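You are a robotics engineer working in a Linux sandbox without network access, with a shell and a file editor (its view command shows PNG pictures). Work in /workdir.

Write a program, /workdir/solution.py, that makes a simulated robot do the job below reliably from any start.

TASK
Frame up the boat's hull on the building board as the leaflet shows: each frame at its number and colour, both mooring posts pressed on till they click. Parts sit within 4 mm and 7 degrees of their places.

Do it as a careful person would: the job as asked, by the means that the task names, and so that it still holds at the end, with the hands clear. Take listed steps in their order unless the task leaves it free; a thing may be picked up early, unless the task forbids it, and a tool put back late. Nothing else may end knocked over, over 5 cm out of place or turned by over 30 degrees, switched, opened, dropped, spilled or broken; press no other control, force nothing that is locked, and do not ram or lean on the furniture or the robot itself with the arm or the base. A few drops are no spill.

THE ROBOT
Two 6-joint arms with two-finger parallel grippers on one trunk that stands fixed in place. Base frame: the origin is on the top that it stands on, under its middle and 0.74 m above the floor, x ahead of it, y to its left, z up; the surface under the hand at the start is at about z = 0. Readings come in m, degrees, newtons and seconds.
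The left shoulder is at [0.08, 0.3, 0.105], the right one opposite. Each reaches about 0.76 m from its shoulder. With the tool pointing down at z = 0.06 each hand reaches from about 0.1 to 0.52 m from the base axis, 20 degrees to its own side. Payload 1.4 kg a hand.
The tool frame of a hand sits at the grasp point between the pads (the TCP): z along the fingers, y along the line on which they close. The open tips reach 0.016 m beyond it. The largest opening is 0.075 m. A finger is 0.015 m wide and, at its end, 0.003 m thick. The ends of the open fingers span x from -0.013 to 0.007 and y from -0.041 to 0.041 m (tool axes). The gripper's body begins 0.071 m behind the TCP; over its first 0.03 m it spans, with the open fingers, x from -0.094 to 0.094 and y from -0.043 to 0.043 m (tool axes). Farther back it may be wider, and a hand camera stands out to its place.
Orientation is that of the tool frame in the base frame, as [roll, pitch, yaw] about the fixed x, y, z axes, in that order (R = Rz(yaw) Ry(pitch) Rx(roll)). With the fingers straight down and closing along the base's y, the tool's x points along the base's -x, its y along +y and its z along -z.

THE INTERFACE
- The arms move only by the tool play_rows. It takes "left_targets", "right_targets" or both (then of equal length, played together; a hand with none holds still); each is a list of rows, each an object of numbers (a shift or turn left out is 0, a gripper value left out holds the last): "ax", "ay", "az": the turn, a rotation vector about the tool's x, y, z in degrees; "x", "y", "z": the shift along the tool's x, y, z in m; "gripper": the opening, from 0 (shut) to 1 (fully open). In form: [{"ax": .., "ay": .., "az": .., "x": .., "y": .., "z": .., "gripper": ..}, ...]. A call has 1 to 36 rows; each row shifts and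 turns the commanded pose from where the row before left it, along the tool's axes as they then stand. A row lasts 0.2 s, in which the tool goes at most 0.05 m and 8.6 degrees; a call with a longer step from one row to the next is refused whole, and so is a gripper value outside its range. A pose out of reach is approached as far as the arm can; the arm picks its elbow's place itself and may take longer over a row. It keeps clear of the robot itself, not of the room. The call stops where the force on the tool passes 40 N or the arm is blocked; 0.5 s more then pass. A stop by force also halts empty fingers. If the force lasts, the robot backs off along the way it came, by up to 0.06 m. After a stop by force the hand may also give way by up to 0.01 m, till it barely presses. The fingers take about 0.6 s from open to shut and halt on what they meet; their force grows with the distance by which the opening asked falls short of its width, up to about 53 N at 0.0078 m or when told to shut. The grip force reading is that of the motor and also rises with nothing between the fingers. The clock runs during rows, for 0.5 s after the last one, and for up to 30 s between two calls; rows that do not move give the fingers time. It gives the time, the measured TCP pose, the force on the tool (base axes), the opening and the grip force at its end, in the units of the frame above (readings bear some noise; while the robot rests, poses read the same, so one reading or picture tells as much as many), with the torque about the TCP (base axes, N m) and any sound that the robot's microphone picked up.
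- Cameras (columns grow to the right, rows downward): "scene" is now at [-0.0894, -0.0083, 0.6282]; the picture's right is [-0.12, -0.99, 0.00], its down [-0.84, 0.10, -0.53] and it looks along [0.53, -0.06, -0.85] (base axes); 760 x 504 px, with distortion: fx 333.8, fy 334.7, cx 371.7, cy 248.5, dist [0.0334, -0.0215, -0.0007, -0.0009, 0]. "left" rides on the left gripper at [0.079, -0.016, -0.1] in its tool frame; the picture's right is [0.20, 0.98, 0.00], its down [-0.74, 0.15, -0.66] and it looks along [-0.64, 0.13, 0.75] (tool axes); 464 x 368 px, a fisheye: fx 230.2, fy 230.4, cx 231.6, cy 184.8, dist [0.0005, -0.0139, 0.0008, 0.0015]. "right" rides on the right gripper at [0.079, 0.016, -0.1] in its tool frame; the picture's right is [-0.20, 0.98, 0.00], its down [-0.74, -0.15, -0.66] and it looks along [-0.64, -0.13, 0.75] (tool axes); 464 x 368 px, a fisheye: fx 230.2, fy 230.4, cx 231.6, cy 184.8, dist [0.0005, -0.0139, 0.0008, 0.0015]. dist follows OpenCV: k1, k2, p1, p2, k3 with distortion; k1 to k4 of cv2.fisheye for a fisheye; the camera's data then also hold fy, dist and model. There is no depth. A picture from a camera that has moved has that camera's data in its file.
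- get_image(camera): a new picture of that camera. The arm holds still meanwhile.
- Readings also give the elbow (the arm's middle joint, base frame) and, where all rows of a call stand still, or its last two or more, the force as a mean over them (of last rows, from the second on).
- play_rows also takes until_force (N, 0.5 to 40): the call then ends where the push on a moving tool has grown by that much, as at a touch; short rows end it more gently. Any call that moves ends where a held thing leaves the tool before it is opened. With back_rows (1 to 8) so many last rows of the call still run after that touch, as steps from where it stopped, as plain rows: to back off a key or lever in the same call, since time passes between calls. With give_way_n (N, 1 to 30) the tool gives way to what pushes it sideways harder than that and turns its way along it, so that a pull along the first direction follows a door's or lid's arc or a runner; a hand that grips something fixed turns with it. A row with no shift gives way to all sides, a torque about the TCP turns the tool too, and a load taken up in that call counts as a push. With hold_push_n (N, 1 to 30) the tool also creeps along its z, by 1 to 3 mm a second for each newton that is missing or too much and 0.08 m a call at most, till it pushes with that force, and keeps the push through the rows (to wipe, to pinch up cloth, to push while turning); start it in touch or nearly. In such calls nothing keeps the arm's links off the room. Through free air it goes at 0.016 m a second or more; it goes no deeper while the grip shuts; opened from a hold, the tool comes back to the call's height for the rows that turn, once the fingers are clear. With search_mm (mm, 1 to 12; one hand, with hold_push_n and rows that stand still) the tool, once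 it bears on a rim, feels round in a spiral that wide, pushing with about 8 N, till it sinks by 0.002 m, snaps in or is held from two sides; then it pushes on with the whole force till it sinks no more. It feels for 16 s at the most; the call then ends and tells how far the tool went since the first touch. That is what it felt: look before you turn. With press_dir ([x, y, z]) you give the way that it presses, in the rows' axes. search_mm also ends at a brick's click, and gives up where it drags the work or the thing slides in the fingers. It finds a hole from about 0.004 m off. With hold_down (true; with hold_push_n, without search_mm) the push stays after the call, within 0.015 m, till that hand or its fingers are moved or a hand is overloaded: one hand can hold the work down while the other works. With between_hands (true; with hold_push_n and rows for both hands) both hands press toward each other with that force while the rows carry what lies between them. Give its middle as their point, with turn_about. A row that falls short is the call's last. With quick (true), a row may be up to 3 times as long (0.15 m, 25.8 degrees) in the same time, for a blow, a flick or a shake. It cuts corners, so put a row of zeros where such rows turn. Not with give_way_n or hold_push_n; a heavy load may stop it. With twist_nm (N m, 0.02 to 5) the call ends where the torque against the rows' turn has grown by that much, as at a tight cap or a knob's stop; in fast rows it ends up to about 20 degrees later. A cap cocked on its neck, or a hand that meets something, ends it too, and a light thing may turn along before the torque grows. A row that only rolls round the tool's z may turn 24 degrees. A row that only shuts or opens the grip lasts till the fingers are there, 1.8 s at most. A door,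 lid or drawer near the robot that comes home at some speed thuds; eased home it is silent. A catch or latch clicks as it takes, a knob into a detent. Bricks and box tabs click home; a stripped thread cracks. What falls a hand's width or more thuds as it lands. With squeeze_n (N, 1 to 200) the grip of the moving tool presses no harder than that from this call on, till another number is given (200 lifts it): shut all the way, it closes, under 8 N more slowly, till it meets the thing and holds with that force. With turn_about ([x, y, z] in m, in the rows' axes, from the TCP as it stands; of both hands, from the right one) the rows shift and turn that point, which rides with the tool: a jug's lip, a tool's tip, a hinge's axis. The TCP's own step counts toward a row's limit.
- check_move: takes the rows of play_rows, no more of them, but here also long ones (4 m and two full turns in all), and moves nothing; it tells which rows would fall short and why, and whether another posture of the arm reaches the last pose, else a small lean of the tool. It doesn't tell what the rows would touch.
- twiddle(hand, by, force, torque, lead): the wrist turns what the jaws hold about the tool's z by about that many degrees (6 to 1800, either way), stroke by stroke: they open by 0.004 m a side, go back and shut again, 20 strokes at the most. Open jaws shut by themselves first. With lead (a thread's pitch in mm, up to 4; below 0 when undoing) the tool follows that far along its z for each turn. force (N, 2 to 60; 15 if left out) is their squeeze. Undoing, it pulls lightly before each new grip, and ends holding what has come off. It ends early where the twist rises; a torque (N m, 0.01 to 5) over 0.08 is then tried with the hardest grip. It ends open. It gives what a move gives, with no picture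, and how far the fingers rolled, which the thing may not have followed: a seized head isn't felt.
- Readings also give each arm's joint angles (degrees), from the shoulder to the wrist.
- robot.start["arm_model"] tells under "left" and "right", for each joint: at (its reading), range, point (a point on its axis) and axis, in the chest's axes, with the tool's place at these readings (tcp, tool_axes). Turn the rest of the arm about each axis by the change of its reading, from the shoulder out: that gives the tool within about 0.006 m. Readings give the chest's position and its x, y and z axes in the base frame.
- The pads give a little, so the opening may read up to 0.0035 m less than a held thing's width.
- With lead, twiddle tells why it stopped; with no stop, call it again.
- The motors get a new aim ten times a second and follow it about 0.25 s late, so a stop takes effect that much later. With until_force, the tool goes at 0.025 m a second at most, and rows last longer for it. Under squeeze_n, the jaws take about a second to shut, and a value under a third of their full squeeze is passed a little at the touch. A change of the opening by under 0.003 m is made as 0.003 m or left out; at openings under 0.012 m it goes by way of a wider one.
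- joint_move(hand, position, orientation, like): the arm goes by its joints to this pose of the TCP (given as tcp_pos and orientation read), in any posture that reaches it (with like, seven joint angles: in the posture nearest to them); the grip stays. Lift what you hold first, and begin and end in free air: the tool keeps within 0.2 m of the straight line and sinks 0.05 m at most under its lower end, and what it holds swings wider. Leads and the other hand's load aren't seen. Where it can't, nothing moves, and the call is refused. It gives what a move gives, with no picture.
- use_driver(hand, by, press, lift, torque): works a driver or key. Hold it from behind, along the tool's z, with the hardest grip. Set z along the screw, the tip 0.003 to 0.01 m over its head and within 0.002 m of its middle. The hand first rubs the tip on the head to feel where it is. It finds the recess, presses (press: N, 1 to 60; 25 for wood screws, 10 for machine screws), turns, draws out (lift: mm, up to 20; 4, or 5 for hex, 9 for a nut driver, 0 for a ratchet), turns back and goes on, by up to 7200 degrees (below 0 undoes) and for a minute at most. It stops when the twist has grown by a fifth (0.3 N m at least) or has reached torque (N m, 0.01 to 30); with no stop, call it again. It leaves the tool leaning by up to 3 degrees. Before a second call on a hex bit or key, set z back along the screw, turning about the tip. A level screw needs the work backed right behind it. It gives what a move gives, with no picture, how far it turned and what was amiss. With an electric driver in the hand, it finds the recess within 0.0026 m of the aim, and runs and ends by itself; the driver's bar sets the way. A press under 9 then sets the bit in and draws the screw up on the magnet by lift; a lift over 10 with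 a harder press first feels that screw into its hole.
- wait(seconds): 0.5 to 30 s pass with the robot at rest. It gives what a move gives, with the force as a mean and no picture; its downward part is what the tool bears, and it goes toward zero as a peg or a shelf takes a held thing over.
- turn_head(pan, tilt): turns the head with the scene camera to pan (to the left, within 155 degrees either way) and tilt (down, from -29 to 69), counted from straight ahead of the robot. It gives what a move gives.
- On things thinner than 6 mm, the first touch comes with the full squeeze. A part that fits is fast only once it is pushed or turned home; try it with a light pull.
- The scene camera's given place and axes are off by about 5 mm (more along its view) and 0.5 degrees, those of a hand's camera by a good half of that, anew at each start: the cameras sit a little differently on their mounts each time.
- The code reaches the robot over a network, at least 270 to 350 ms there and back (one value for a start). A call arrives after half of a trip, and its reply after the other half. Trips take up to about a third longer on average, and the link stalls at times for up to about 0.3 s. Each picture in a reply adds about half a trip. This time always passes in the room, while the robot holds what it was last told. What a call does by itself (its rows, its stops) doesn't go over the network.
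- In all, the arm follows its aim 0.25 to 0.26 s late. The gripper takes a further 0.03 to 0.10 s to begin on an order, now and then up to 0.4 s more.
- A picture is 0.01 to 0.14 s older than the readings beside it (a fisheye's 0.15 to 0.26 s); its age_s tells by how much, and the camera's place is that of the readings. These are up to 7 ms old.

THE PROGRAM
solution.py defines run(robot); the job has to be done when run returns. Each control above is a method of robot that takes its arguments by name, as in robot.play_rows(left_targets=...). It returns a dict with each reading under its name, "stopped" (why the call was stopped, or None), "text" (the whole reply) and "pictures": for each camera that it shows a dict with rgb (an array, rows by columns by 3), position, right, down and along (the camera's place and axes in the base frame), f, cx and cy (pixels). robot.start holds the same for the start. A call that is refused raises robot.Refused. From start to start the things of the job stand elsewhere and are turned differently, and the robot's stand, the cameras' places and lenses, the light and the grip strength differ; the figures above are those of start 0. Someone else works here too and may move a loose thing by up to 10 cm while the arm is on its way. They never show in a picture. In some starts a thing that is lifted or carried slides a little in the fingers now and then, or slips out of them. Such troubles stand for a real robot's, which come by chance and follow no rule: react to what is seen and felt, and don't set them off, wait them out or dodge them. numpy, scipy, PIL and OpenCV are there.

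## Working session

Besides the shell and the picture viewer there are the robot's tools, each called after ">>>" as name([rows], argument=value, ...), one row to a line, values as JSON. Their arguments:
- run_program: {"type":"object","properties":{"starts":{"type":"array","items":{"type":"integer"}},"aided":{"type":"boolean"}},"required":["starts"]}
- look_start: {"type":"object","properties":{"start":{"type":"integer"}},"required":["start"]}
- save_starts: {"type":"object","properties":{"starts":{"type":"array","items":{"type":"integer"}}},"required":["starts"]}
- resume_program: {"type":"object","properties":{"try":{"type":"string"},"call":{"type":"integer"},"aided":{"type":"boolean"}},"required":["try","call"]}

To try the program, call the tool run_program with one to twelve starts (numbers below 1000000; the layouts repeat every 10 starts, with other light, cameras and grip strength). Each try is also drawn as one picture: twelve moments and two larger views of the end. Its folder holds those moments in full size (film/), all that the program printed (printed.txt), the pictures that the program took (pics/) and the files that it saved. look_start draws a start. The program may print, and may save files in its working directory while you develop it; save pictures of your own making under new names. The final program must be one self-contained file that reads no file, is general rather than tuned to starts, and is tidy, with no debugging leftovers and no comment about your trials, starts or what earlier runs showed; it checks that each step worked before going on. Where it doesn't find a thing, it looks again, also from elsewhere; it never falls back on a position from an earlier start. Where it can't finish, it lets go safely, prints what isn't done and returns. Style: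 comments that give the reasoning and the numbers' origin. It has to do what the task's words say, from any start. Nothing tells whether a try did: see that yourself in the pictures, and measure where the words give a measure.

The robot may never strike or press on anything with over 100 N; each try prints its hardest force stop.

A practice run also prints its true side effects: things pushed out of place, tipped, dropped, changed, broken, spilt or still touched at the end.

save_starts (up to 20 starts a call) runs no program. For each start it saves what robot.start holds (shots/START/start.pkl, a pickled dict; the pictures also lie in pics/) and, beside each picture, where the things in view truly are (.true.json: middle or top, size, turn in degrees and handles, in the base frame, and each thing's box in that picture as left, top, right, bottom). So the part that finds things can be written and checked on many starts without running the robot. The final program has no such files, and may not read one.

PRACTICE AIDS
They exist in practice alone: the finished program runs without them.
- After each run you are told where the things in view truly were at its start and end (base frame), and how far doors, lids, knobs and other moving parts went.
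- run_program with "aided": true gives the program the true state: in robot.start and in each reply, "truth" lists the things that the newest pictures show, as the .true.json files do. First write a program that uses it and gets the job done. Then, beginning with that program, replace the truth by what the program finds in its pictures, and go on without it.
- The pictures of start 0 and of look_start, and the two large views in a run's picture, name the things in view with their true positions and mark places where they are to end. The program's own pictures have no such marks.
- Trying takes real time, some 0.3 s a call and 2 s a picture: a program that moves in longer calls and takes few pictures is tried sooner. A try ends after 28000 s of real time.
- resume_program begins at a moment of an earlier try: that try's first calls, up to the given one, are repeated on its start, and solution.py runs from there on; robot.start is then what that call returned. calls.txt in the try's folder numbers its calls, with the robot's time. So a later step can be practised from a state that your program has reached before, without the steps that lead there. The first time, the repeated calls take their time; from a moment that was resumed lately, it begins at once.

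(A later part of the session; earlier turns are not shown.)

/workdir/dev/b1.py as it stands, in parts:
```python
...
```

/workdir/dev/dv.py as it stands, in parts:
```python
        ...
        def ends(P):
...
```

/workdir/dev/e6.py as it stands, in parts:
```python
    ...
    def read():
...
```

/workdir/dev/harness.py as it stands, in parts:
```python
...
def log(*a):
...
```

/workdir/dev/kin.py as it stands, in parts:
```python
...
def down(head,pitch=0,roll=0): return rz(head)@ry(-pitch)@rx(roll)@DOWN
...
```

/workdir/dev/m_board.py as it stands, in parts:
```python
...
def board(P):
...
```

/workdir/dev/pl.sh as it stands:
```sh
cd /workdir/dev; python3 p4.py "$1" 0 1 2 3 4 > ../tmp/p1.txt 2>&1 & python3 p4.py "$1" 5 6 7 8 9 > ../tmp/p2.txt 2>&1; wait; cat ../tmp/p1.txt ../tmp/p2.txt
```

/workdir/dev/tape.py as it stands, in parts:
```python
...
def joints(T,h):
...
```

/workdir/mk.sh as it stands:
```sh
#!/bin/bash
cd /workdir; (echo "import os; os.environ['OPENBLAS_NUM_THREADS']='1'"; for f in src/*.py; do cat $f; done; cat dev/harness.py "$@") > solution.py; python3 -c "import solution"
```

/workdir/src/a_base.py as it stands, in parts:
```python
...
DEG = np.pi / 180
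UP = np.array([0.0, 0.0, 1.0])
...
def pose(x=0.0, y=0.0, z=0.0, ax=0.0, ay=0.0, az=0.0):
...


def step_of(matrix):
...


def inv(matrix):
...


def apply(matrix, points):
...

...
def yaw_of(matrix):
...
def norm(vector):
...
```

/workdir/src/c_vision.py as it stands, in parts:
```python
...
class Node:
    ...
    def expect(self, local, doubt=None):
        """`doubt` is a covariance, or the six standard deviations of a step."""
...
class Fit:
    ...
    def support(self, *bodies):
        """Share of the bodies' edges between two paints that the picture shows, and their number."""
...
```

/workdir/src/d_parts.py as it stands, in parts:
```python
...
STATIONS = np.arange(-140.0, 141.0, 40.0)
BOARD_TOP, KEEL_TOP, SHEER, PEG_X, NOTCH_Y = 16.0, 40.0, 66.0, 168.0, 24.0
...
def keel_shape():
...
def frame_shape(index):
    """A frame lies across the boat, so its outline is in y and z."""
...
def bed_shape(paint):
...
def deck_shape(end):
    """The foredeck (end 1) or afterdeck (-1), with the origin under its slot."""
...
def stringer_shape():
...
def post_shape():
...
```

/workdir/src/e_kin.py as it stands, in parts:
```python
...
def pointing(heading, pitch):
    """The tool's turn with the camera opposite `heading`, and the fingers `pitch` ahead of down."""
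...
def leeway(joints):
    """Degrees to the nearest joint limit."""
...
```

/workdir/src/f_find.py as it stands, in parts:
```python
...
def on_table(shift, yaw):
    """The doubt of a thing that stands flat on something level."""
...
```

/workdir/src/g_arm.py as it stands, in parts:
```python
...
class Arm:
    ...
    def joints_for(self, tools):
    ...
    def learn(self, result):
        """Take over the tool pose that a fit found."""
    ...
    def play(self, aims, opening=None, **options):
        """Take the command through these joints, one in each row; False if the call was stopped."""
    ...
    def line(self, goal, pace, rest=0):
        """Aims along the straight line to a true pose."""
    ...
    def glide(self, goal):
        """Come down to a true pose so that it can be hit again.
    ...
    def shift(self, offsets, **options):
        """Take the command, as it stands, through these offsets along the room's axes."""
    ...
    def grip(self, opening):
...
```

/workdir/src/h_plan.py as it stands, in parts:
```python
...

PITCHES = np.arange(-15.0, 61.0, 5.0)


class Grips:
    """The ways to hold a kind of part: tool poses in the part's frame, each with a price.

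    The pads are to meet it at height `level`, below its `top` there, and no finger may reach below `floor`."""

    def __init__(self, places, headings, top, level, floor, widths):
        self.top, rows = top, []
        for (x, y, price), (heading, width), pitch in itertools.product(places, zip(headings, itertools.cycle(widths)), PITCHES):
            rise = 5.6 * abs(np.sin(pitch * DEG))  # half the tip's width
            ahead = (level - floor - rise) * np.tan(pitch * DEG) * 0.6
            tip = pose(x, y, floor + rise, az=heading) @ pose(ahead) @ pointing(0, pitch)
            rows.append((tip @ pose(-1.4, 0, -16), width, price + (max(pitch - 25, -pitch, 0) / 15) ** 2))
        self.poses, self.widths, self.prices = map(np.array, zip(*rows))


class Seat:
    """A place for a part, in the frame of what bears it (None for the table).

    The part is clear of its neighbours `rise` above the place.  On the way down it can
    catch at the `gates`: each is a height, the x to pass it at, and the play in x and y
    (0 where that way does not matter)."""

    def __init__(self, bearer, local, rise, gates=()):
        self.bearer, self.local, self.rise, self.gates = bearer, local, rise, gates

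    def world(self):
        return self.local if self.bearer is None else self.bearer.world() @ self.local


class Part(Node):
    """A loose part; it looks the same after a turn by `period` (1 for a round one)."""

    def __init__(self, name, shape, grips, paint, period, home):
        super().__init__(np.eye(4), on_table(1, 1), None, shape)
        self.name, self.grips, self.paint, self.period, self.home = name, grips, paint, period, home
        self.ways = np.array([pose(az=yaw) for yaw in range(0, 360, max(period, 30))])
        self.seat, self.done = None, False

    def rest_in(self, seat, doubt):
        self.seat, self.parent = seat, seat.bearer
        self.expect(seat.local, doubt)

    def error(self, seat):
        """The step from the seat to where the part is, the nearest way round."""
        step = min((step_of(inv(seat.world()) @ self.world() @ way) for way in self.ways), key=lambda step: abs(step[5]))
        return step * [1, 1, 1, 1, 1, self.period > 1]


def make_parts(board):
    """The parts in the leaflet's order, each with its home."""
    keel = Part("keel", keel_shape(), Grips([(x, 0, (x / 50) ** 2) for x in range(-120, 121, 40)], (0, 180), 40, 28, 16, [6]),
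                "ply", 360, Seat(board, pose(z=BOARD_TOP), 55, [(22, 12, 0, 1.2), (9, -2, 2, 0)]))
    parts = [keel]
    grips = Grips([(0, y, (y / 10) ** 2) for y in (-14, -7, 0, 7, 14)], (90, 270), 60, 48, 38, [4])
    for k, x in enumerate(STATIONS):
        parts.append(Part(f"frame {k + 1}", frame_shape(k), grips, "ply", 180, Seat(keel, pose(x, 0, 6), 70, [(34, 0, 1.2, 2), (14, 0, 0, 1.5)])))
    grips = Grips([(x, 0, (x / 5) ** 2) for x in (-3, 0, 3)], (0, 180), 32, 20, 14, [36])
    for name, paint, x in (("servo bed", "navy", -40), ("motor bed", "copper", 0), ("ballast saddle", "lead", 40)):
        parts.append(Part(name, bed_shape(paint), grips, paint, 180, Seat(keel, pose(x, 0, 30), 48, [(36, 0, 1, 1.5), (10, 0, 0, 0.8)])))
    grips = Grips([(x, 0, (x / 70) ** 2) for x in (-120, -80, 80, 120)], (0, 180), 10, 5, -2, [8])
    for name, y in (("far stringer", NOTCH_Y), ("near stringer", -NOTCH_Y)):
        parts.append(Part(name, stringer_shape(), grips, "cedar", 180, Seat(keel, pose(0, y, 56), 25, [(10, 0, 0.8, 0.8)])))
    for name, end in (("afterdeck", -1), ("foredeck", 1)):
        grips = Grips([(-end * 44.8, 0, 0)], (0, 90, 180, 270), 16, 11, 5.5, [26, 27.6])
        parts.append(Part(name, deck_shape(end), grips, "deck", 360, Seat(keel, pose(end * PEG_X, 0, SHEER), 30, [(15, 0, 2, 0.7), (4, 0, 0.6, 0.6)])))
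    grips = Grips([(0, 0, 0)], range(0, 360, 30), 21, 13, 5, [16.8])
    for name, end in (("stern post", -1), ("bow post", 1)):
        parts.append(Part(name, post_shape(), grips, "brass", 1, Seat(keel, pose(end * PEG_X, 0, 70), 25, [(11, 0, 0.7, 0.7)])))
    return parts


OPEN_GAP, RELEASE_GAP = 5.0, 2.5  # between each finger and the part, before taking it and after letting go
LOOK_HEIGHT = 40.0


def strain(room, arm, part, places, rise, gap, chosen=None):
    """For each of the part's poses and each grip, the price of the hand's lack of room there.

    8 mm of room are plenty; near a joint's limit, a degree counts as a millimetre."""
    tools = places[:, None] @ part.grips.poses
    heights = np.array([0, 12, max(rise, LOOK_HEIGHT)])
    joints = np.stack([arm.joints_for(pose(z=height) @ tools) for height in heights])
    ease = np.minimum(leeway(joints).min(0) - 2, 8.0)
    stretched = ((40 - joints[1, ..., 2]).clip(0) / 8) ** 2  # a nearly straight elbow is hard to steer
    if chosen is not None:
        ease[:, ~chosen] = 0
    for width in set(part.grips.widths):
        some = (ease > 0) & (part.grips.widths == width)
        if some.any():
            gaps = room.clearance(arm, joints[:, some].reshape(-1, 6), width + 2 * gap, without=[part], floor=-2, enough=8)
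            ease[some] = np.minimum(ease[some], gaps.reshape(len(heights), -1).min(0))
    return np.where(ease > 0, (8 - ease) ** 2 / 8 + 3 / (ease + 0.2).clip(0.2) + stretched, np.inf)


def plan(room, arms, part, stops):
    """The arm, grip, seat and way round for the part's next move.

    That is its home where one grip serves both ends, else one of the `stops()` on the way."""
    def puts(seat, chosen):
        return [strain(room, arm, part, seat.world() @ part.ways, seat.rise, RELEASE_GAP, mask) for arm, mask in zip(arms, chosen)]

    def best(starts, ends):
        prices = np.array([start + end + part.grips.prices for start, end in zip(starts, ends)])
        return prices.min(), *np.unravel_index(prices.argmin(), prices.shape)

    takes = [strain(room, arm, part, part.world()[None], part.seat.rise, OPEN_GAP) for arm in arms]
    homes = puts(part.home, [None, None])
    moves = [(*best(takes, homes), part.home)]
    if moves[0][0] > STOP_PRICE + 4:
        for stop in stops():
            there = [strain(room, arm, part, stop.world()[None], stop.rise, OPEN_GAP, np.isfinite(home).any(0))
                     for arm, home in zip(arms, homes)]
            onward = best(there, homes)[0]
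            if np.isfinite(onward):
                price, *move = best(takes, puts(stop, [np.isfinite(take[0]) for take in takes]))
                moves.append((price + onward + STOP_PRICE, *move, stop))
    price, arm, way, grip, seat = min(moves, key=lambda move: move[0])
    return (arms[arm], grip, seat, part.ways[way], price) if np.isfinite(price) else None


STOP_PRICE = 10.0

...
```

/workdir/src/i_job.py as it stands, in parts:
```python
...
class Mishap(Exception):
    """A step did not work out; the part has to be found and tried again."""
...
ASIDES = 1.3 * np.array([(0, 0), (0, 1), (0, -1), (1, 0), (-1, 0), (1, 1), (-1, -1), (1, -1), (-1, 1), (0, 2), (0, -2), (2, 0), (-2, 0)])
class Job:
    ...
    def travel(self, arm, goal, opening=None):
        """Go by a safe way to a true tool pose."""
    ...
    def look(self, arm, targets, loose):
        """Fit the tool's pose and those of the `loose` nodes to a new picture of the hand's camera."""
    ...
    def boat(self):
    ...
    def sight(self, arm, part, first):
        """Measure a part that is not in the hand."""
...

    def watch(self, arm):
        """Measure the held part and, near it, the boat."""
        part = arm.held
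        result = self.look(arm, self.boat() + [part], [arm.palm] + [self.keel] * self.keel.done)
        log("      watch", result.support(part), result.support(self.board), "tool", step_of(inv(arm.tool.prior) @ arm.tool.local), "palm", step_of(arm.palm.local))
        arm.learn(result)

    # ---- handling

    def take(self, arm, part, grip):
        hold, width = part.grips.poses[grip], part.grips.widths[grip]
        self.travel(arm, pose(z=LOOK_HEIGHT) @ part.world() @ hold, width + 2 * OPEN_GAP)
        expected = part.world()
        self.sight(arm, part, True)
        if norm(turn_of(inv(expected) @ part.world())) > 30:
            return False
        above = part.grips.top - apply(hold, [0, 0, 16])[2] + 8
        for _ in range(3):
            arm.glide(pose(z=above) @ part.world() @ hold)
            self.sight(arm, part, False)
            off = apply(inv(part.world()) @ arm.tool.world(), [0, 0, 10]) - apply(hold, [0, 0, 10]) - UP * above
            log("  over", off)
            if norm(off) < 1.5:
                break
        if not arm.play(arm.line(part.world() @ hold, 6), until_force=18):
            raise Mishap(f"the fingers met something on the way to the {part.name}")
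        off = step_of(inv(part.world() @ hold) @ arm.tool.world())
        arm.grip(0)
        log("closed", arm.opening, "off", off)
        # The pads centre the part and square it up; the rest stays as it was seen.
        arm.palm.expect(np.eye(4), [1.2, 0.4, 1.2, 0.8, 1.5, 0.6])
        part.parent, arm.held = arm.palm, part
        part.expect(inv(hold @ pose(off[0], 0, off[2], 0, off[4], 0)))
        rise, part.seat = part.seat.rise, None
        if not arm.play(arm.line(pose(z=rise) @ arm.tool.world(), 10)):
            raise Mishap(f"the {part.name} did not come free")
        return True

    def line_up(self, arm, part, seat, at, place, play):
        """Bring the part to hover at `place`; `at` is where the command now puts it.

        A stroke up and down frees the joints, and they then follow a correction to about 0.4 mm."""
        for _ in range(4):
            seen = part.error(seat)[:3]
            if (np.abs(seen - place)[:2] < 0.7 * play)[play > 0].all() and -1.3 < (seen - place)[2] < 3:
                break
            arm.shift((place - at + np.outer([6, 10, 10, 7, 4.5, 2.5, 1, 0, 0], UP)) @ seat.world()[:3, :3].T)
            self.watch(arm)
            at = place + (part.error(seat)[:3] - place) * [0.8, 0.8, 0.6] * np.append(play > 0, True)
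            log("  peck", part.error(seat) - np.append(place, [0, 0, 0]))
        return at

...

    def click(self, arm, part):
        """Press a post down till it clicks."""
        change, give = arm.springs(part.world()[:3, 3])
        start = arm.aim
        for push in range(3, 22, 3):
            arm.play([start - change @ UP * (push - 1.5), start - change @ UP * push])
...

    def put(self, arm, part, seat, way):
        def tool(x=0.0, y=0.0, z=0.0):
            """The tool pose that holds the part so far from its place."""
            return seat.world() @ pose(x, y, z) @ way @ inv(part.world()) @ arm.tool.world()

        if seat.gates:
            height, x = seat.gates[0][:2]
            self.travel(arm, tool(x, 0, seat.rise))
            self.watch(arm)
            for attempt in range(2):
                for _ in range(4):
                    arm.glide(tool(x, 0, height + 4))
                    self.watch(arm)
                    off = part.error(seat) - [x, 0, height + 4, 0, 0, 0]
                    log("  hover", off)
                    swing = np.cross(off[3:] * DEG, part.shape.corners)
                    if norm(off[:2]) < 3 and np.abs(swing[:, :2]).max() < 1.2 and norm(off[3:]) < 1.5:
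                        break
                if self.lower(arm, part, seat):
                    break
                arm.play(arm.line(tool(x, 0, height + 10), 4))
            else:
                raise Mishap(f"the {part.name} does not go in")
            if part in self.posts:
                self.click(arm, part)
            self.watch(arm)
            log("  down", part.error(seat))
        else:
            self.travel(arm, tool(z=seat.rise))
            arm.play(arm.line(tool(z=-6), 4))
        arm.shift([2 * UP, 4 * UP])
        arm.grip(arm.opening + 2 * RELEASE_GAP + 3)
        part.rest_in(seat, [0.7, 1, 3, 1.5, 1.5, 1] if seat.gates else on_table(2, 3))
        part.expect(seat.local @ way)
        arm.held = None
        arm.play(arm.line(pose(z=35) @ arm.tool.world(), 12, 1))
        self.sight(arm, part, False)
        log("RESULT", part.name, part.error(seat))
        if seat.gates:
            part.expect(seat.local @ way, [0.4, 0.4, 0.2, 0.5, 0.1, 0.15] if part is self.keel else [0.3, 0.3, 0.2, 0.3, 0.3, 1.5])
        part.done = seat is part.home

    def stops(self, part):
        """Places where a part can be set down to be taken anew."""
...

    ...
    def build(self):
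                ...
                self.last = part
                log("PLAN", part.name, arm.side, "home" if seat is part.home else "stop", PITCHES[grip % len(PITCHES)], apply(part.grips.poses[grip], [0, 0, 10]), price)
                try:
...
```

```bash
cd /workdir
python3 - <<'EOF'
p='src/h_plan.py';s=open(p).read()
a=s.index('PITCHES =');b=s.index('class Part(')
s=s[:a]+'''PITCHES = np.arange(-15.0, 61.0, 5.0)


def pinches(places, headings, level, width, up=np.eye(4), pitches=PITCHES):
    """Ways to hold a part from above, as (tool pose in the part's frame, width, price).

    A place is (x, y, the height that no finger may pass, price), and the pads are to meet
    the part at height `level`.  All of it counts in the frame `up` of the part."""
    rows = []
    for (x, y, floor, price), heading, pitch in itertools.product(places, headings, pitches):
        rise = 5.6 * abs(np.sin(pitch * DEG))  # half the tip's width
        ahead = max(level - floor - rise, 0) * np.tan(pitch * DEG) * 0.6
        tip = up @ pose(x, y, floor + rise, az=heading) @ pose(ahead) @ pointing(0, pitch)
        rows.append((tip @ pose(-1.4, 0, -16), width, price + (max(pitch - 25, -pitch, 0) / 15) ** 2))
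    return rows


class Grips:
    def __init__(self, rows):
        self.poses, self.widths, self.prices = map(np.array, zip(*rows))


class Gate:
    """A height above its seat at which a part can catch, at one of its `ends`, on its way down.

    It is to pass there with this `x`; the `play` in x and y is 0 where that way does not matter."""

    def __init__(self, height, play, x=0.0, ends=(0,)):
        self.height, self.play, self.x, self.ends = height, np.array(play, float), x, np.array(ends)

    def level(self, error):
        """The height of the part's highest end."""
        return error[2] + (-self.ends * error[4] * DEG).max()


class Seat:
    """A place for a part, in the frame of what bears it (None for the table).

    The part is clear of its neighbours `rise` above the place, and goes in with this `tilt` about y."""

    def __init__(self, bearer, local, rise, gates=(), tilt=0.0):
        self.bearer, self.local, self.rise, self.gates, self.tilt = bearer, local, rise, gates, tilt

    def world(self):
        return self.local if self.bearer is None else self.bearer.world() @ self.local


'''+s[b:]
a=s.index('def make_parts');b=s.index('OPEN_GAP,')
s=s[:a]+'''def make_parts(board):
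    """The parts in the leaflet's order, each with its home."""
    # The keel passes the blocks well clear of the stern stop, then slides back to it and dips its bow behind the bow stop.
    home = Seat(board, pose(z=BOARD_TOP), 50, [Gate(22, (0, 1.2), 12, (-165, 160)), Gate(9, (1.5, 0), -1.5, (180,))], 0.6)
    grips = Grips(pinches([(x, 0, 16, (x / 50) ** 2) for x in range(-120, 121, 40)], (0, 180), 28, 6))
    keel = Part("keel", keel_shape(), grips, "ply", 360, home)
    parts = [keel]
    grips = Grips(pinches([(0, y, 38, (y / 10) ** 2) for y in (-14, -7, 0, 7, 14)], (90, 270), 48, 4))
    for k, x in enumerate(STATIONS):
        home = Seat(keel, pose(x, 0, 6), 70, [Gate(34, (1.2, 2.5)), Gate(14, (0, 1.1))])
        parts.append(Part(f"frame {k + 1}", frame_shape(k), grips, "ply", 180, home))
    for name, paint, x, side in (("servo bed", "navy", -40, 26), ("motor bed", "copper", 0, 32), ("ballast saddle", "lead", 40, 24)):
        places = [(x, 0, side - depth, (x / 5) ** 2 + price) for x in (-3, 0, 3, 6) for depth, price in ((12, 0), (8.5, 2))]
        grips = Grips(pinches(places, (0,), side - 5, 36) + pinches(places, (0,), side - 5, 36, pose(az=180)))
        home = Seat(keel, pose(x, 0, 30), 48, [Gate(36, (1.2, 3)), Gate(10, (0, 1))])
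        parts.append(Part(name, bed_shape(paint), grips, paint, 180, home))
    grips = Grips(pinches([(x, 0, -2, (x / 70) ** 2) for x in (-120, -80, 80, 120)], (0, 180), 5, 8))
    for name, y in (("far stringer", NOTCH_Y), ("near stringer", -NOTCH_Y)):
        home = Seat(keel, pose(0, y, 56), 25, [Gate(10, (0.9, 0.9), 0, (-137, 137))])
        parts.append(Part(name, stringer_shape(), grips, "cedar", 180, home))
    for name, end in (("afterdeck", -1), ("foredeck", 1)):
        places = [(-end * 44.8, 0, 5.5, 0)]
        grips = Grips(pinches(places, (0, 180), 11, 26) + pinches(places, (90, 270), 11, 27.6))
        home = Seat(keel, pose(end * PEG_X, 0, SHEER), 30, [Gate(15, (2, 0.8)), Gate(4, (0.7, 0.7))])
        parts.append(Part(name, deck_shape(end), grips, "deck", 360, home))
    grips = Grips(pinches([(0, 0, 5, 0)], range(0, 360, 30), 13, 16.8))
    for name, end in (("stern post", -1), ("bow post", 1)):
        parts.append(Part(name, post_shape(), grips, "brass", 1, Seat(keel, pose(end * PEG_X, 0, 70), 25, [Gate(11, (0.8, 0.8))])))
    return parts


'''+s[b:]
s=s.replace('def strain(room, arm, part, places, rise, gap, chosen=None):','def strain(room, arm, part, places, seat, gap, chosen=None):')
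s=s.replace('heights = np.array([0, 12, max(rise, LOOK_HEIGHT)])','heights = [0, 12, seat.gates[0].height + 8 if seat.gates else 25, max(seat.rise, LOOK_HEIGHT)]')
s=s.replace('stretched = ((40 - joints[1, ..., 2]).clip(0) / 8) ** 2','stretched = ((36 - joints[2, ..., 2]).clip(0) / 5) ** 2')
s=s.replace('seat.world() @ part.ways, seat.rise, RELEASE_GAP','seat.world() @ part.ways, seat, RELEASE_GAP').replace('[None], part.seat.rise, OPEN_GAP','[None], part.seat, OPEN_GAP').replace('[None], stop.rise, OPEN_GAP','[None], stop, OPEN_GAP')
open(p,'w').write(s)
EOF
bash dev/pl.sh "[0,1,2,3,4,5]" | sed 's/stern/st/; s/after/af/; s/fored/fo/'
```

```text
0 [435. -51.] 7s keel:r1/p15e54 f1:l5/p35e88 f8:r4/p15e75 f5:l2/p35e47 f2:r2/p30e46 f3:r1/p25e52 f6:r1/p20e73 f4:r1/p20e56 f7:r1/p20e79 balla:r2/p25e65 servo:r2/p25e51 motor:r1/p25e58 far s:r2/p25e59 near :r2/p25e47 fo:r1/p25e81 af:l1/p25e56 bow p:l11/p50e34 st:l2/p25e72
1 [494.   2.] 9s keel:l1/p35e41 f3:r>14/p35e47 f3:l2/p30e61 f2:r>14/p35e47 f2:l2/p30e69 f1:l5/p30e75 f8:r5/p30e75 f4:l2/p35e60 f5:r2/p30e50 f6:r1/p25e52 f7:r1/p20e51 servo:r>19/p0e67 servo:l8/p35e43 motor:r10/p40e39 balla:r10/p35e43 far s:l5/p40e38 near :l2/p30e52 af:l2/p30e66 fo:r1/p25e56 st:l2/p25e54
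2 [495.   9.] 14s keel:l3/p40e41 f3:r>14/p30e47 f3:l2/p35e70 f2:r>14/p30e47 f2:l2/p35e78 f1:l5/p35e83 f8:r5/p30e73 f4:l3/p40e69 f5:l2/p35e49 f7:r1/p25e58 f6:r1/p25e49 balla:r20/p35e38 servo:r>18/p0e68 servo:l7/p35e45 motor:r17/p40e37 far s:r7/p45e40 near :r2/p30e49 fo:r1/p25e54 af:l1/p25e58 bow p:l10/p50e35 st:l2/p25e63
3 [502.   7.] 17s keel:l2/p40e45 f3:r>17/p25e56 f3:r4/p45e46 f2:l13/p60e102 f8:r6/p20e51 f1:l5/p35e81 f4:r3/p40e52 f6:r3/p25e47 f5:r2/p35e55 f7:r1/p25e56 motor:r>25/p0e71 motor:l15/p40e38 servo:r>22/p0e72 servo:l11/p40e46 balla:r16/p40e43 far s:r8/p45e37 near :r2/p30e47 fo:r3/p45e47 af:l1/p25e55 st:l2/p25e61
4 [492.  -2.] 7s keel:r1/p35e43 f2:r>15/p30e52 f2:l2/p35e77 f3:r6/p45e45 f8:r5/p20e58 f1:l5/p30e75 f6:r2/p25e53 f5:l2/p35e48 f4:r2/p35e48 f7:r1/p20e53 servo:r>19/p0e68 servo:l8/p35e43 balla:r8/p35e46 motor:r7/p40e42 far s:r5/p40e41 near :r2/p25e49 fo:r2/p30e67 af:l1/p25e57 bow p:l14/p50e33 st:l2/p25e54
5 [500.   4.] 14s keel:l2/p40e46 f2:r>14/p30e47 f2:l2/p35e75 f3:r7/p45e45 f8:r5/p30e73 f1:l5/p30e74 f6:r3/p25e49 f5:l2/p35e47 f4:l2/p30e50 f7:r1/p25e58 servo:r>22/p0e68 servo:l11/p40e46 motor:r18/p40e37 balla:r14/p35e40 far s:r7/p45e40 near :r2/p30e49 fo:r2/p30e63 af:l1/p25e55 bow p:l>13/p25e91 bow p:r2/p25e60 st:l2/p25e61
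6 [446. -53.] 10s keel:r1/p20e56 f1:l5/p40e92 f8:r4/p15e71 f5:l4/p40e51 f2:r3/p35e49 f7:r2/p15e69 f4:r1/p20e54 f3:r1/p25e50 f6:r1/p20e70 balla:r2/p25e62 servo:r2/p25e47 motor:r1/p25e54 far s:l2/p30e44 near :r2/p25e44 fo:r1/p25e78 af:l1/p25e52 bow p:l>13/p25e76 bow p:r2/p25e80 st:l2/p25e57
7 [432. -49.] 7s keel:l1/p30e49 f1:l5/p40e95 f8:r4/p15e75 f2:r3/p35e51 f5:l2/p35e48 f3:r1/p25e53 f6:r1/p20e74 f4:r1/p20e57 f7:r1/p20e79 balla:r2/p25e66 servo:r2/p25e52 motor:r1/p25e58 near :r2/p25e75 far s:r2/p25e60 fo:r1/p25e67 af:l1/p25e57 bow p:l9/p50e36 st:l2/p25e76
8 [454. 160.] 19s keel:l1/p10e63 f8:l5/p30e63 f1:l4/p15e74 f6:l2/p35e86 f3:l2/p30e93 f2:l1/p25e89 f4:l1/p20e77 f7:l1/p20e57 f5:l1/p20e72 balla:r>13/p0e72 balla:l2/p25e62 servo:r>13/p0e72 servo:l2/p25e67 motor:r>12/p0e70 motor:l1/p25e64 far s:l2/p30e49 near :l2/p25e63 fo:r2/p35e46 af:l1/p25e83 st:l2/p25e78 bow p:l2/p25e43
9 [489.   4.] 8s keel:l1/p35e45 f3:r>14/p30e51 f3:l2/p35e71 f2:l8/p55e100 f8:r5/p20e57 f1:l5/p30e77 f5:l2/p35e50 f4:l2/p30e54 f6:r1/p25e53 f7:r1/p20e53 servo:r>17/p0e68 servo:l6/p35e45 balla:r8/p35e45 motor:r7/p40e42 far s:r5/p40e40 near :r2/p25e49 fo:r1/p25e58 af:l1/p25e59 bow p:l9/p50e37 st:l2/p25e57
```

```bash
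cd /workdir && python3 - <<'EOF'
p='src/h_plan.py';s=open(p).read()
s=s.replace('''It is to pass there with this `x`; the `play` in x and y is 0 where that way does not matter."""

    def __init__(self, height, play, x=0.0, ends=(0,)):
        self.height, self.play, self.x, self.ends = height, np.array(play, float), x, np.array(ends)
''','''It is to pass so far `aside` in x and y; the `play` in x and y is 0 where that way does not matter."""

    def __init__(self, height, play, aside=(0, 0), ends=(0,)):
        self.height, self.play, self.ends = height, np.array(play, float), np.array(ends)
        self.place = np.append(aside, height).astype(float)
''')
s=s.replace("Gate(22, (0, 1.2), 12, (-165, 160)), Gate(9, (1.5, 0), -1.5, (180,))","Gate(22, (0, 1.2), (12, 0), (-165, 160)), Gate(9, (1.5, 0), (-1.5, 0), (180,))")
s=s.replace("Gate(10, (0.9, 0.9), 0, (-137, 137))","Gate(10, (0.9, 0.9), ends=(-137, 137))")
s=s.replace("        home = Seat(keel, pose(x, 0, 30), 48, [Gate(36, (1.2, 3)), Gate(10, (0, 1))])","        # A bed goes in between the frames on the robot's side of the keel, since the arms barely reach that high over it.\n        home = Seat(keel, pose(x, 0, 30), 48, [Gate(36, (1.2, 0), (0, -13)), Gate(10, (0, 1))])")
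a=s.index('    heights = [0, 12');b=s.index('    if chosen is not None')
s=s[:a]+'''    passes = [gate.place + 8 * UP for gate in seat.gates] or [20 * UP]
    offsets = [0 * UP, 10 * UP, *passes, np.append(passes[0][:2], max(seat.rise, LOOK_HEIGHT))]
    joints = np.stack([arm.joints_for(pose(*seat.world()[:3, :3] @ offset) @ tools) for offset in offsets])
    ease = np.minimum(leeway(joints).min(0) - 2, 8.0)
    stretched = ((36 - joints[:-1, ..., 2].min(0)).clip(0) / 5) ** 2  # a nearly straight elbow is hard to steer
'''+s[b:]
s=s.replace("len(heights), -1","len(offsets), -1")
open(p,'w').write(s)

p='src/i_job.py';s=open(p).read()
a=s.index('    def watch(self');b=s.index('    # ---- handling')
s=s[:a]+'''    def watch(self, arm, first=False):
        """Measure the held part and, near it, the boat."""
        part = arm.held
        loose = [arm.palm] + [other for other in [self.keel] + self.frames * (part not in self.frames) if other.done]
        result = self.look(arm, self.boat() + [part], loose)
        log("      watch", result.support(part), result.support(*self.boat()), "tool", step_of(inv(arm.tool.prior) @ arm.tool.local), "palm", step_of(arm.palm.local))
        arm.learn(result)
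        if first:  # lower down, the boat may hide the part
            arm.palm.expect(arm.palm.local)

'''+s[b:]
a=s.index('    def line_up(self');b=s.index('    def click(self')
s=s[:a]+'''    def line_up(self, arm, part, seat, at, place, play, stroke):
        """Bring the part to hover at `place`; `at` is where the command now puts it.

        A stroke up and down frees the joints, and they then follow a correction to about 0.4 mm."""
        for _ in range(4):
            seen = part.error(seat)[:3]
            if (np.abs(seen - place)[:2] < 0.7 * play)[play > 0].all() and -1.3 < (seen - place)[2] < 3:
                break
            heights = np.array([0.6, 1, 1, 0.7, 0.45, 0.25, 0.1, 0, 0]) * stroke
            arm.shift((place - at + np.outer(heights, UP)) @ seat.world()[:3, :3].T)
            self.watch(arm)
            at = place + (part.error(seat)[:3] - place).clip(-4, 4) * [0.8, 0.8, 0.6] * np.append(play > 0, True)
            log("  peck", part.error(seat) - np.append(place, [0, 0, 0]))
        return at

    def lower(self, arm, part, seat):
        """Take the part down through its gates; where it catches, lift it and try a little aside."""
        at, catches, index = part.error(seat)[:3], [0] * len(seat.gates), 0
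        while index < len(seat.gates):
            gate = seat.gates[index]
            asides = list(dict.fromkeys(map(tuple, ASIDES * gate.play)))
            if catches[index] > len(asides) or self.askew(part, seat) > 2:
                return False
            place = gate.place + np.append(asides[max(catches[index] - 1, 0)], 2 + np.ptp(gate.ends) / 200)
            if catches[index] or not index:
                stroke = min(seat.gates[index - 1].height - 4 - place[2], 10) if index else 10
                at = self.line_up(arm, part, seat, at, place, gate.play, stroke)
            count = max(int(norm(at - place) / 3.5), 1)
            way = np.vstack([np.linspace(at, place, count + 1)[1:], np.linspace(place, np.append(place[:2], gate.height - 5), 5)[1:]])
            arm.shift((way - at) @ seat.world()[:3, :3].T)
            at = way[-1]
            log("  gate", gate.height, part.error(seat))
            if gate.level(part.error(seat)) > gate.height - 3 or gate.ends.any():
                self.watch(arm)
            if gate.level(part.error(seat)) < gate.height - 1.8:
                index += 1
            else:
                log("  STUCK", part.error(seat))
                index = np.argmin([abs(other.height - other.level(part.error(seat))) for other in seat.gates[:index + 1]])
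                catches[index] += 1
        way = np.linspace(at, at * [1, 1, 0] - 4 * UP, 3 + int(abs(at[2]) / 3))[1:]
        arm.shift((way - at) @ seat.world()[:3, :3].T)
        return True

    @staticmethod
    def askew(part, seat):
        """How far the part is turned from the way it should go in; 1 is just tolerable."""
        turned = part.error(seat)[3:] - [0, seat.tilt, 0]
        swing = np.abs(np.cross(turned * DEG, part.shape.corners)).max(0)
        return max(*(swing / [1.2, 1.2, 2.2]), norm(turned) / 1.5)

'''+s[b:]
a=s.index('    def put(self');b=s.index('    def stops(self')
s=s[:a]+'''    def put(self, arm, part, seat, way):
        def tool(offset):
            """The tool pose that holds the part so far from its place."""
            return seat.world() @ pose(*offset, ay=seat.tilt) @ way @ inv(part.world()) @ arm.tool.world()

        if seat.gates:
            hover = seat.gates[0].place + (4 + np.ptp(seat.gates[0].ends) / 200) * UP
            self.travel(arm, tool(np.append(hover[:2], seat.rise)))
            self.watch(arm, True)
            for attempt in range(3):
                for _ in range(5):
                    arm.glide(tool(hover))
                    self.watch(arm)
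                    log("  hover", part.error(seat) - np.append(hover, [0, 0, 0]))
                    if norm(part.error(seat)[:2] - hover[:2]) < 3 and self.askew(part, seat) < 1:
                        break
                if self.lower(arm, part, seat):
                    break
                arm.shift(np.outer(np.arange(4, hover[2] + 16 - part.error(seat)[2], 4), UP))
                self.watch(arm, True)
            else:
                raise Mishap(f"the {part.name} does not go in")
            if part in self.posts:
                self.click(arm, part)
            self.watch(arm)
            log("  down", part.error(seat))
        else:
            self.travel(arm, tool(seat.rise * UP))
            arm.play(arm.line(tool(-6 * UP), 4))
        arm.shift([2 * UP, 4 * UP])
        arm.grip(arm.opening + 2 * RELEASE_GAP + 3)
        part.rest_in(seat, [0.7, 1, 3, 1.5, 1.5, 1] if seat.gates else on_table(2, 3))
        part.expect(seat.local @ way)
        arm.held = None
        arm.play(arm.line(pose(z=35) @ arm.tool.world(), 12, 1))
        if part in self.beds and seat.gates:  # the frames hide a bed from where the hand now is
            self.travel(arm, self.viewpoint(arm, seat.world()[:3, 3]))
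        self.sight(arm, part, False)
        log("RESULT", part.name, part.error(seat))
        if seat.gates:
            part.expect(seat.local @ way, [0.4, 0.4, 0.2, 0.5, 0.1, 0.15] if part is self.keel else [0.3, 0.2, 0.2, 0.3, 0.6, 1.5])
        part.done = seat is part.home

    def viewpoint(self, arm, place):
        """A tool pose that looks at a place on the boat from the robot's side."""
        tool = pose(*place + 60 * UP, az=yaw_of(self.board.world()) + 90) @ pose(-20) @ pointing(0, 30)
        return max((tool @ pose(back, 0, 0) for back in range(0, 90, 10)), key=lambda tool: min(leeway(arm.joints_for(tool)), 8))

'''+s[b:]
s=s.replace("above = part.grips.top - apply(hold, [0, 0, 16])[2] + 8","""near = np.abs(part.shape.points - apply(hold, [0, 0, 10]))[:, :2].max(1) < 20
        above = part.shape.points[near, 2].max() - apply(hold, [0, 0, 16])[2] + 8""")
s=s.replace("PITCHES[grip % len(PITCHES)], apply","round(np.arccos(-part.grips.poses[grip][2, 2]) / DEG), apply")
open(p,'w').write(s)
EOF
bash dev/pl.sh "[2]"; ./mk.sh; grep -h CHECKP runs/020_start14/log.txt | tail -3;  grep -h CHECKP runs/020_start12/log.txt | tail -2; grep -h CHECKP runs/020_start21/log.txt | tail -3
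```

```text
0 [435. -51.] 1s balla:r2/p25e65 servo:r2/p25e51 motor:r1/p25e58
1 [494.   2.] 2s servo:r16/p40e32 balla:r6/p30e35 motor:r4/p40e39
2 [495.   9.] 2s servo:r>15/p0e68 servo:l4/p30e37 balla:r12/p30e31 motor:r6/p40e36
3 [502.   7.] 2s servo:r>17/p0e67 servo:l6/p35e39 balla:r9/p35e37 motor:r9/p40e32
4 [492.  -2.] 1s servo:r13/p40e35 balla:r4/p30e38 motor:r3/p40e42
5 [500.   4.] 2s servo:r>17/p0e68 servo:l6/p35e39 balla:r8/p35e40 motor:r6/p40e35
6 [446. -53.] 1s balla:r2/p25e62 servo:r2/p25e47 motor:r1/p25e54
7 [432. -49.] 1s balla:r2/p25e66 servo:r2/p25e52 motor:r1/p25e58
8 [454. 160.] 15s balla:r>13/p0e72 balla:l2/p25e62 servo:r>13/p0e71 servo:l2/p25e67 motor:r>12/p0e71 motor:l1/p25e64
9 [489.   4.] 1s servo:r13/p40e34 balla:r4/p30e38 motor:r3/p40e42
783 #446 L179 CHECKPOINT call 446 cpu 51.35
816 #464 L185 CHECKPOINT call 464 cpu 52.60
878 #498 L198 CHECKPOINT call 498 cpu 55.38
579 #290 L102 CHECKPOINT call 290 cpu 40.22
606 #304 L106 CHECKPOINT call 304 cpu 40.97
654 #338 L122 CHECKPOINT call 338 cpu 44.70
712 #370 L135 CHECKPOINT call 370 cpu 47.12
782 #408 L151 CHECKPOINT call 408 cpu 50.30
```

```bash
cd /workdir && sed -i 's/^STOP_PRICE = 10.0/STOP_PRICE = 7.0/' src/h_plan.py && cat >> dev/harness.py <<'EOF'
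def refresh(job):
    new = Job(job.robot)
    for k, v in vars(new).items():
        if not hasattr(job, k): setattr(job, k, v)
    for a, b in zip(job.arms, new.arms):
        for k, v in vars(b).items():
            if not hasattr(a, k): setattr(a, k, v)
    for s in job.slots: s.tilt = 0
    for p, q in zip(job.parts, new.parts):
        for k, v in vars(q).items():
            if not hasattr(p, k) or k in ('shape', 'grips', 'rescue', 'paint'): setattr(p, k, v)
        p.home.gates, p.home.tilt, p.home.rise, p.home.local = q.home.gates, q.home.tilt, q.home.rise, q.home.local
        if p.seat and not hasattr(p.seat, 'tilt'): p.seat.tilt = 0
EOF
./mk.sh
```

```text
(no output)
```

>>> resume_program(try="020_start14", call=446, aided=true)

```text
start 14: the program crashed; ended at 785 s after 0 calls; force stops 0; side effects: none; picture: runs/021_start14/film.png
truly, at the start (base frame, m): plywood keel middle [0.274, 0.208, 0.049], turned -90.0 degrees; hull frame middle [0.182, -0.176, 0.04], turned -96.0 degrees; hull frame middle [0.228, -0.181, 0.04], turned -96.0 degrees; hull frame middle [0.274, -0.186, 0.04], turned -96.0 degrees; hull frame middle [0.32, -0.191, 0.04], turned -96.0 degrees; hull frame middle [0.278, -0.333, 0.04], turned -87.0 degrees; hull frame middle [0.324, -0.331, 0.04], turned -87.0 degrees; hull frame middle [0.369, -0.329, 0.04], turned -87.0 degrees; hull frame middle [0.415, -0.326, 0.04], turned -87.0 degrees; motor bed middle [0.3, -0.508, 0.016], turned -77.0 degrees; servo bed middle [0.356, -0.45, 0.016], turned -111.0 degrees; ballast saddle middle [0.515, -0.454, 0.012], turned -84.0 degrees; deck stringer middle [0.195, 0.211, 0.023], turned -90.0 degrees; deck stringer middle [0.235, 0.205, 0.023],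 turned -90.0 degrees; pointed foredeck middle [0.614, -0.318, 0.008], turned -91.0 degrees; rounded afterdeck middle [0.493, 0.331, 0.008], turned -125.0 degrees
truly, at the end (base frame, m): plywood keel middle [0.489, -0.008, 0.059], turned -90.0 degrees; hull frame middle [0.489, -0.02, 0.054], turned 0.0 degrees; hull frame middle [0.489, 0.14, 0.054], turned -1.0 degrees; hull frame middle [0.489, -0.1, 0.054], turned -180.0 degrees; hull frame middle [0.489, 0.02, 0.054], turned -1.0 degrees; hull frame middle [0.489, 0.1, 0.054], turned -1.0 degrees; hull frame middle [0.49, -0.14, 0.054], turned 0.0 degrees; hull frame middle [0.489, 0.06, 0.054], turned 1.0 degrees; hull frame middle [0.489, -0.06, 0.054], turned 3.0 degrees; motor bed middle [0.3, -0.508, 0.016], turned -77.0 degrees; ballast saddle middle [0.515, -0.454, 0.012], turned -84.0 degrees; deck stringer middle [0.196, 0.211, 0.023], turned -90.0 degrees; deck stringer middle [0.236, 0.205, 0.023], turned -90.0 degrees; pointed foredeck middle [0.614, -0.318, 0.008], turned -91.0 degrees; rounded afterdeck middle [0.493, 0.331, 0.008], turned -125.0 degrees; mooring post middle [0.509, 0.439, 0.011], turned 179.0 degrees
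Traceback (most recent call last):
  File "solution.py", line 1555, in run
    job, DEV['calls'], DEV['looks'] = Un(open(glob.glob('/workdir/runs/*/' + ckname(robot.start))[0], 'rb')).load()
                                              ~~~~~~~~~~~~~~~~~~~~~~~~~~~~~~~~~~~~~~~~~~~~~~~~~~~^^^
IndexError: list index out of range
```

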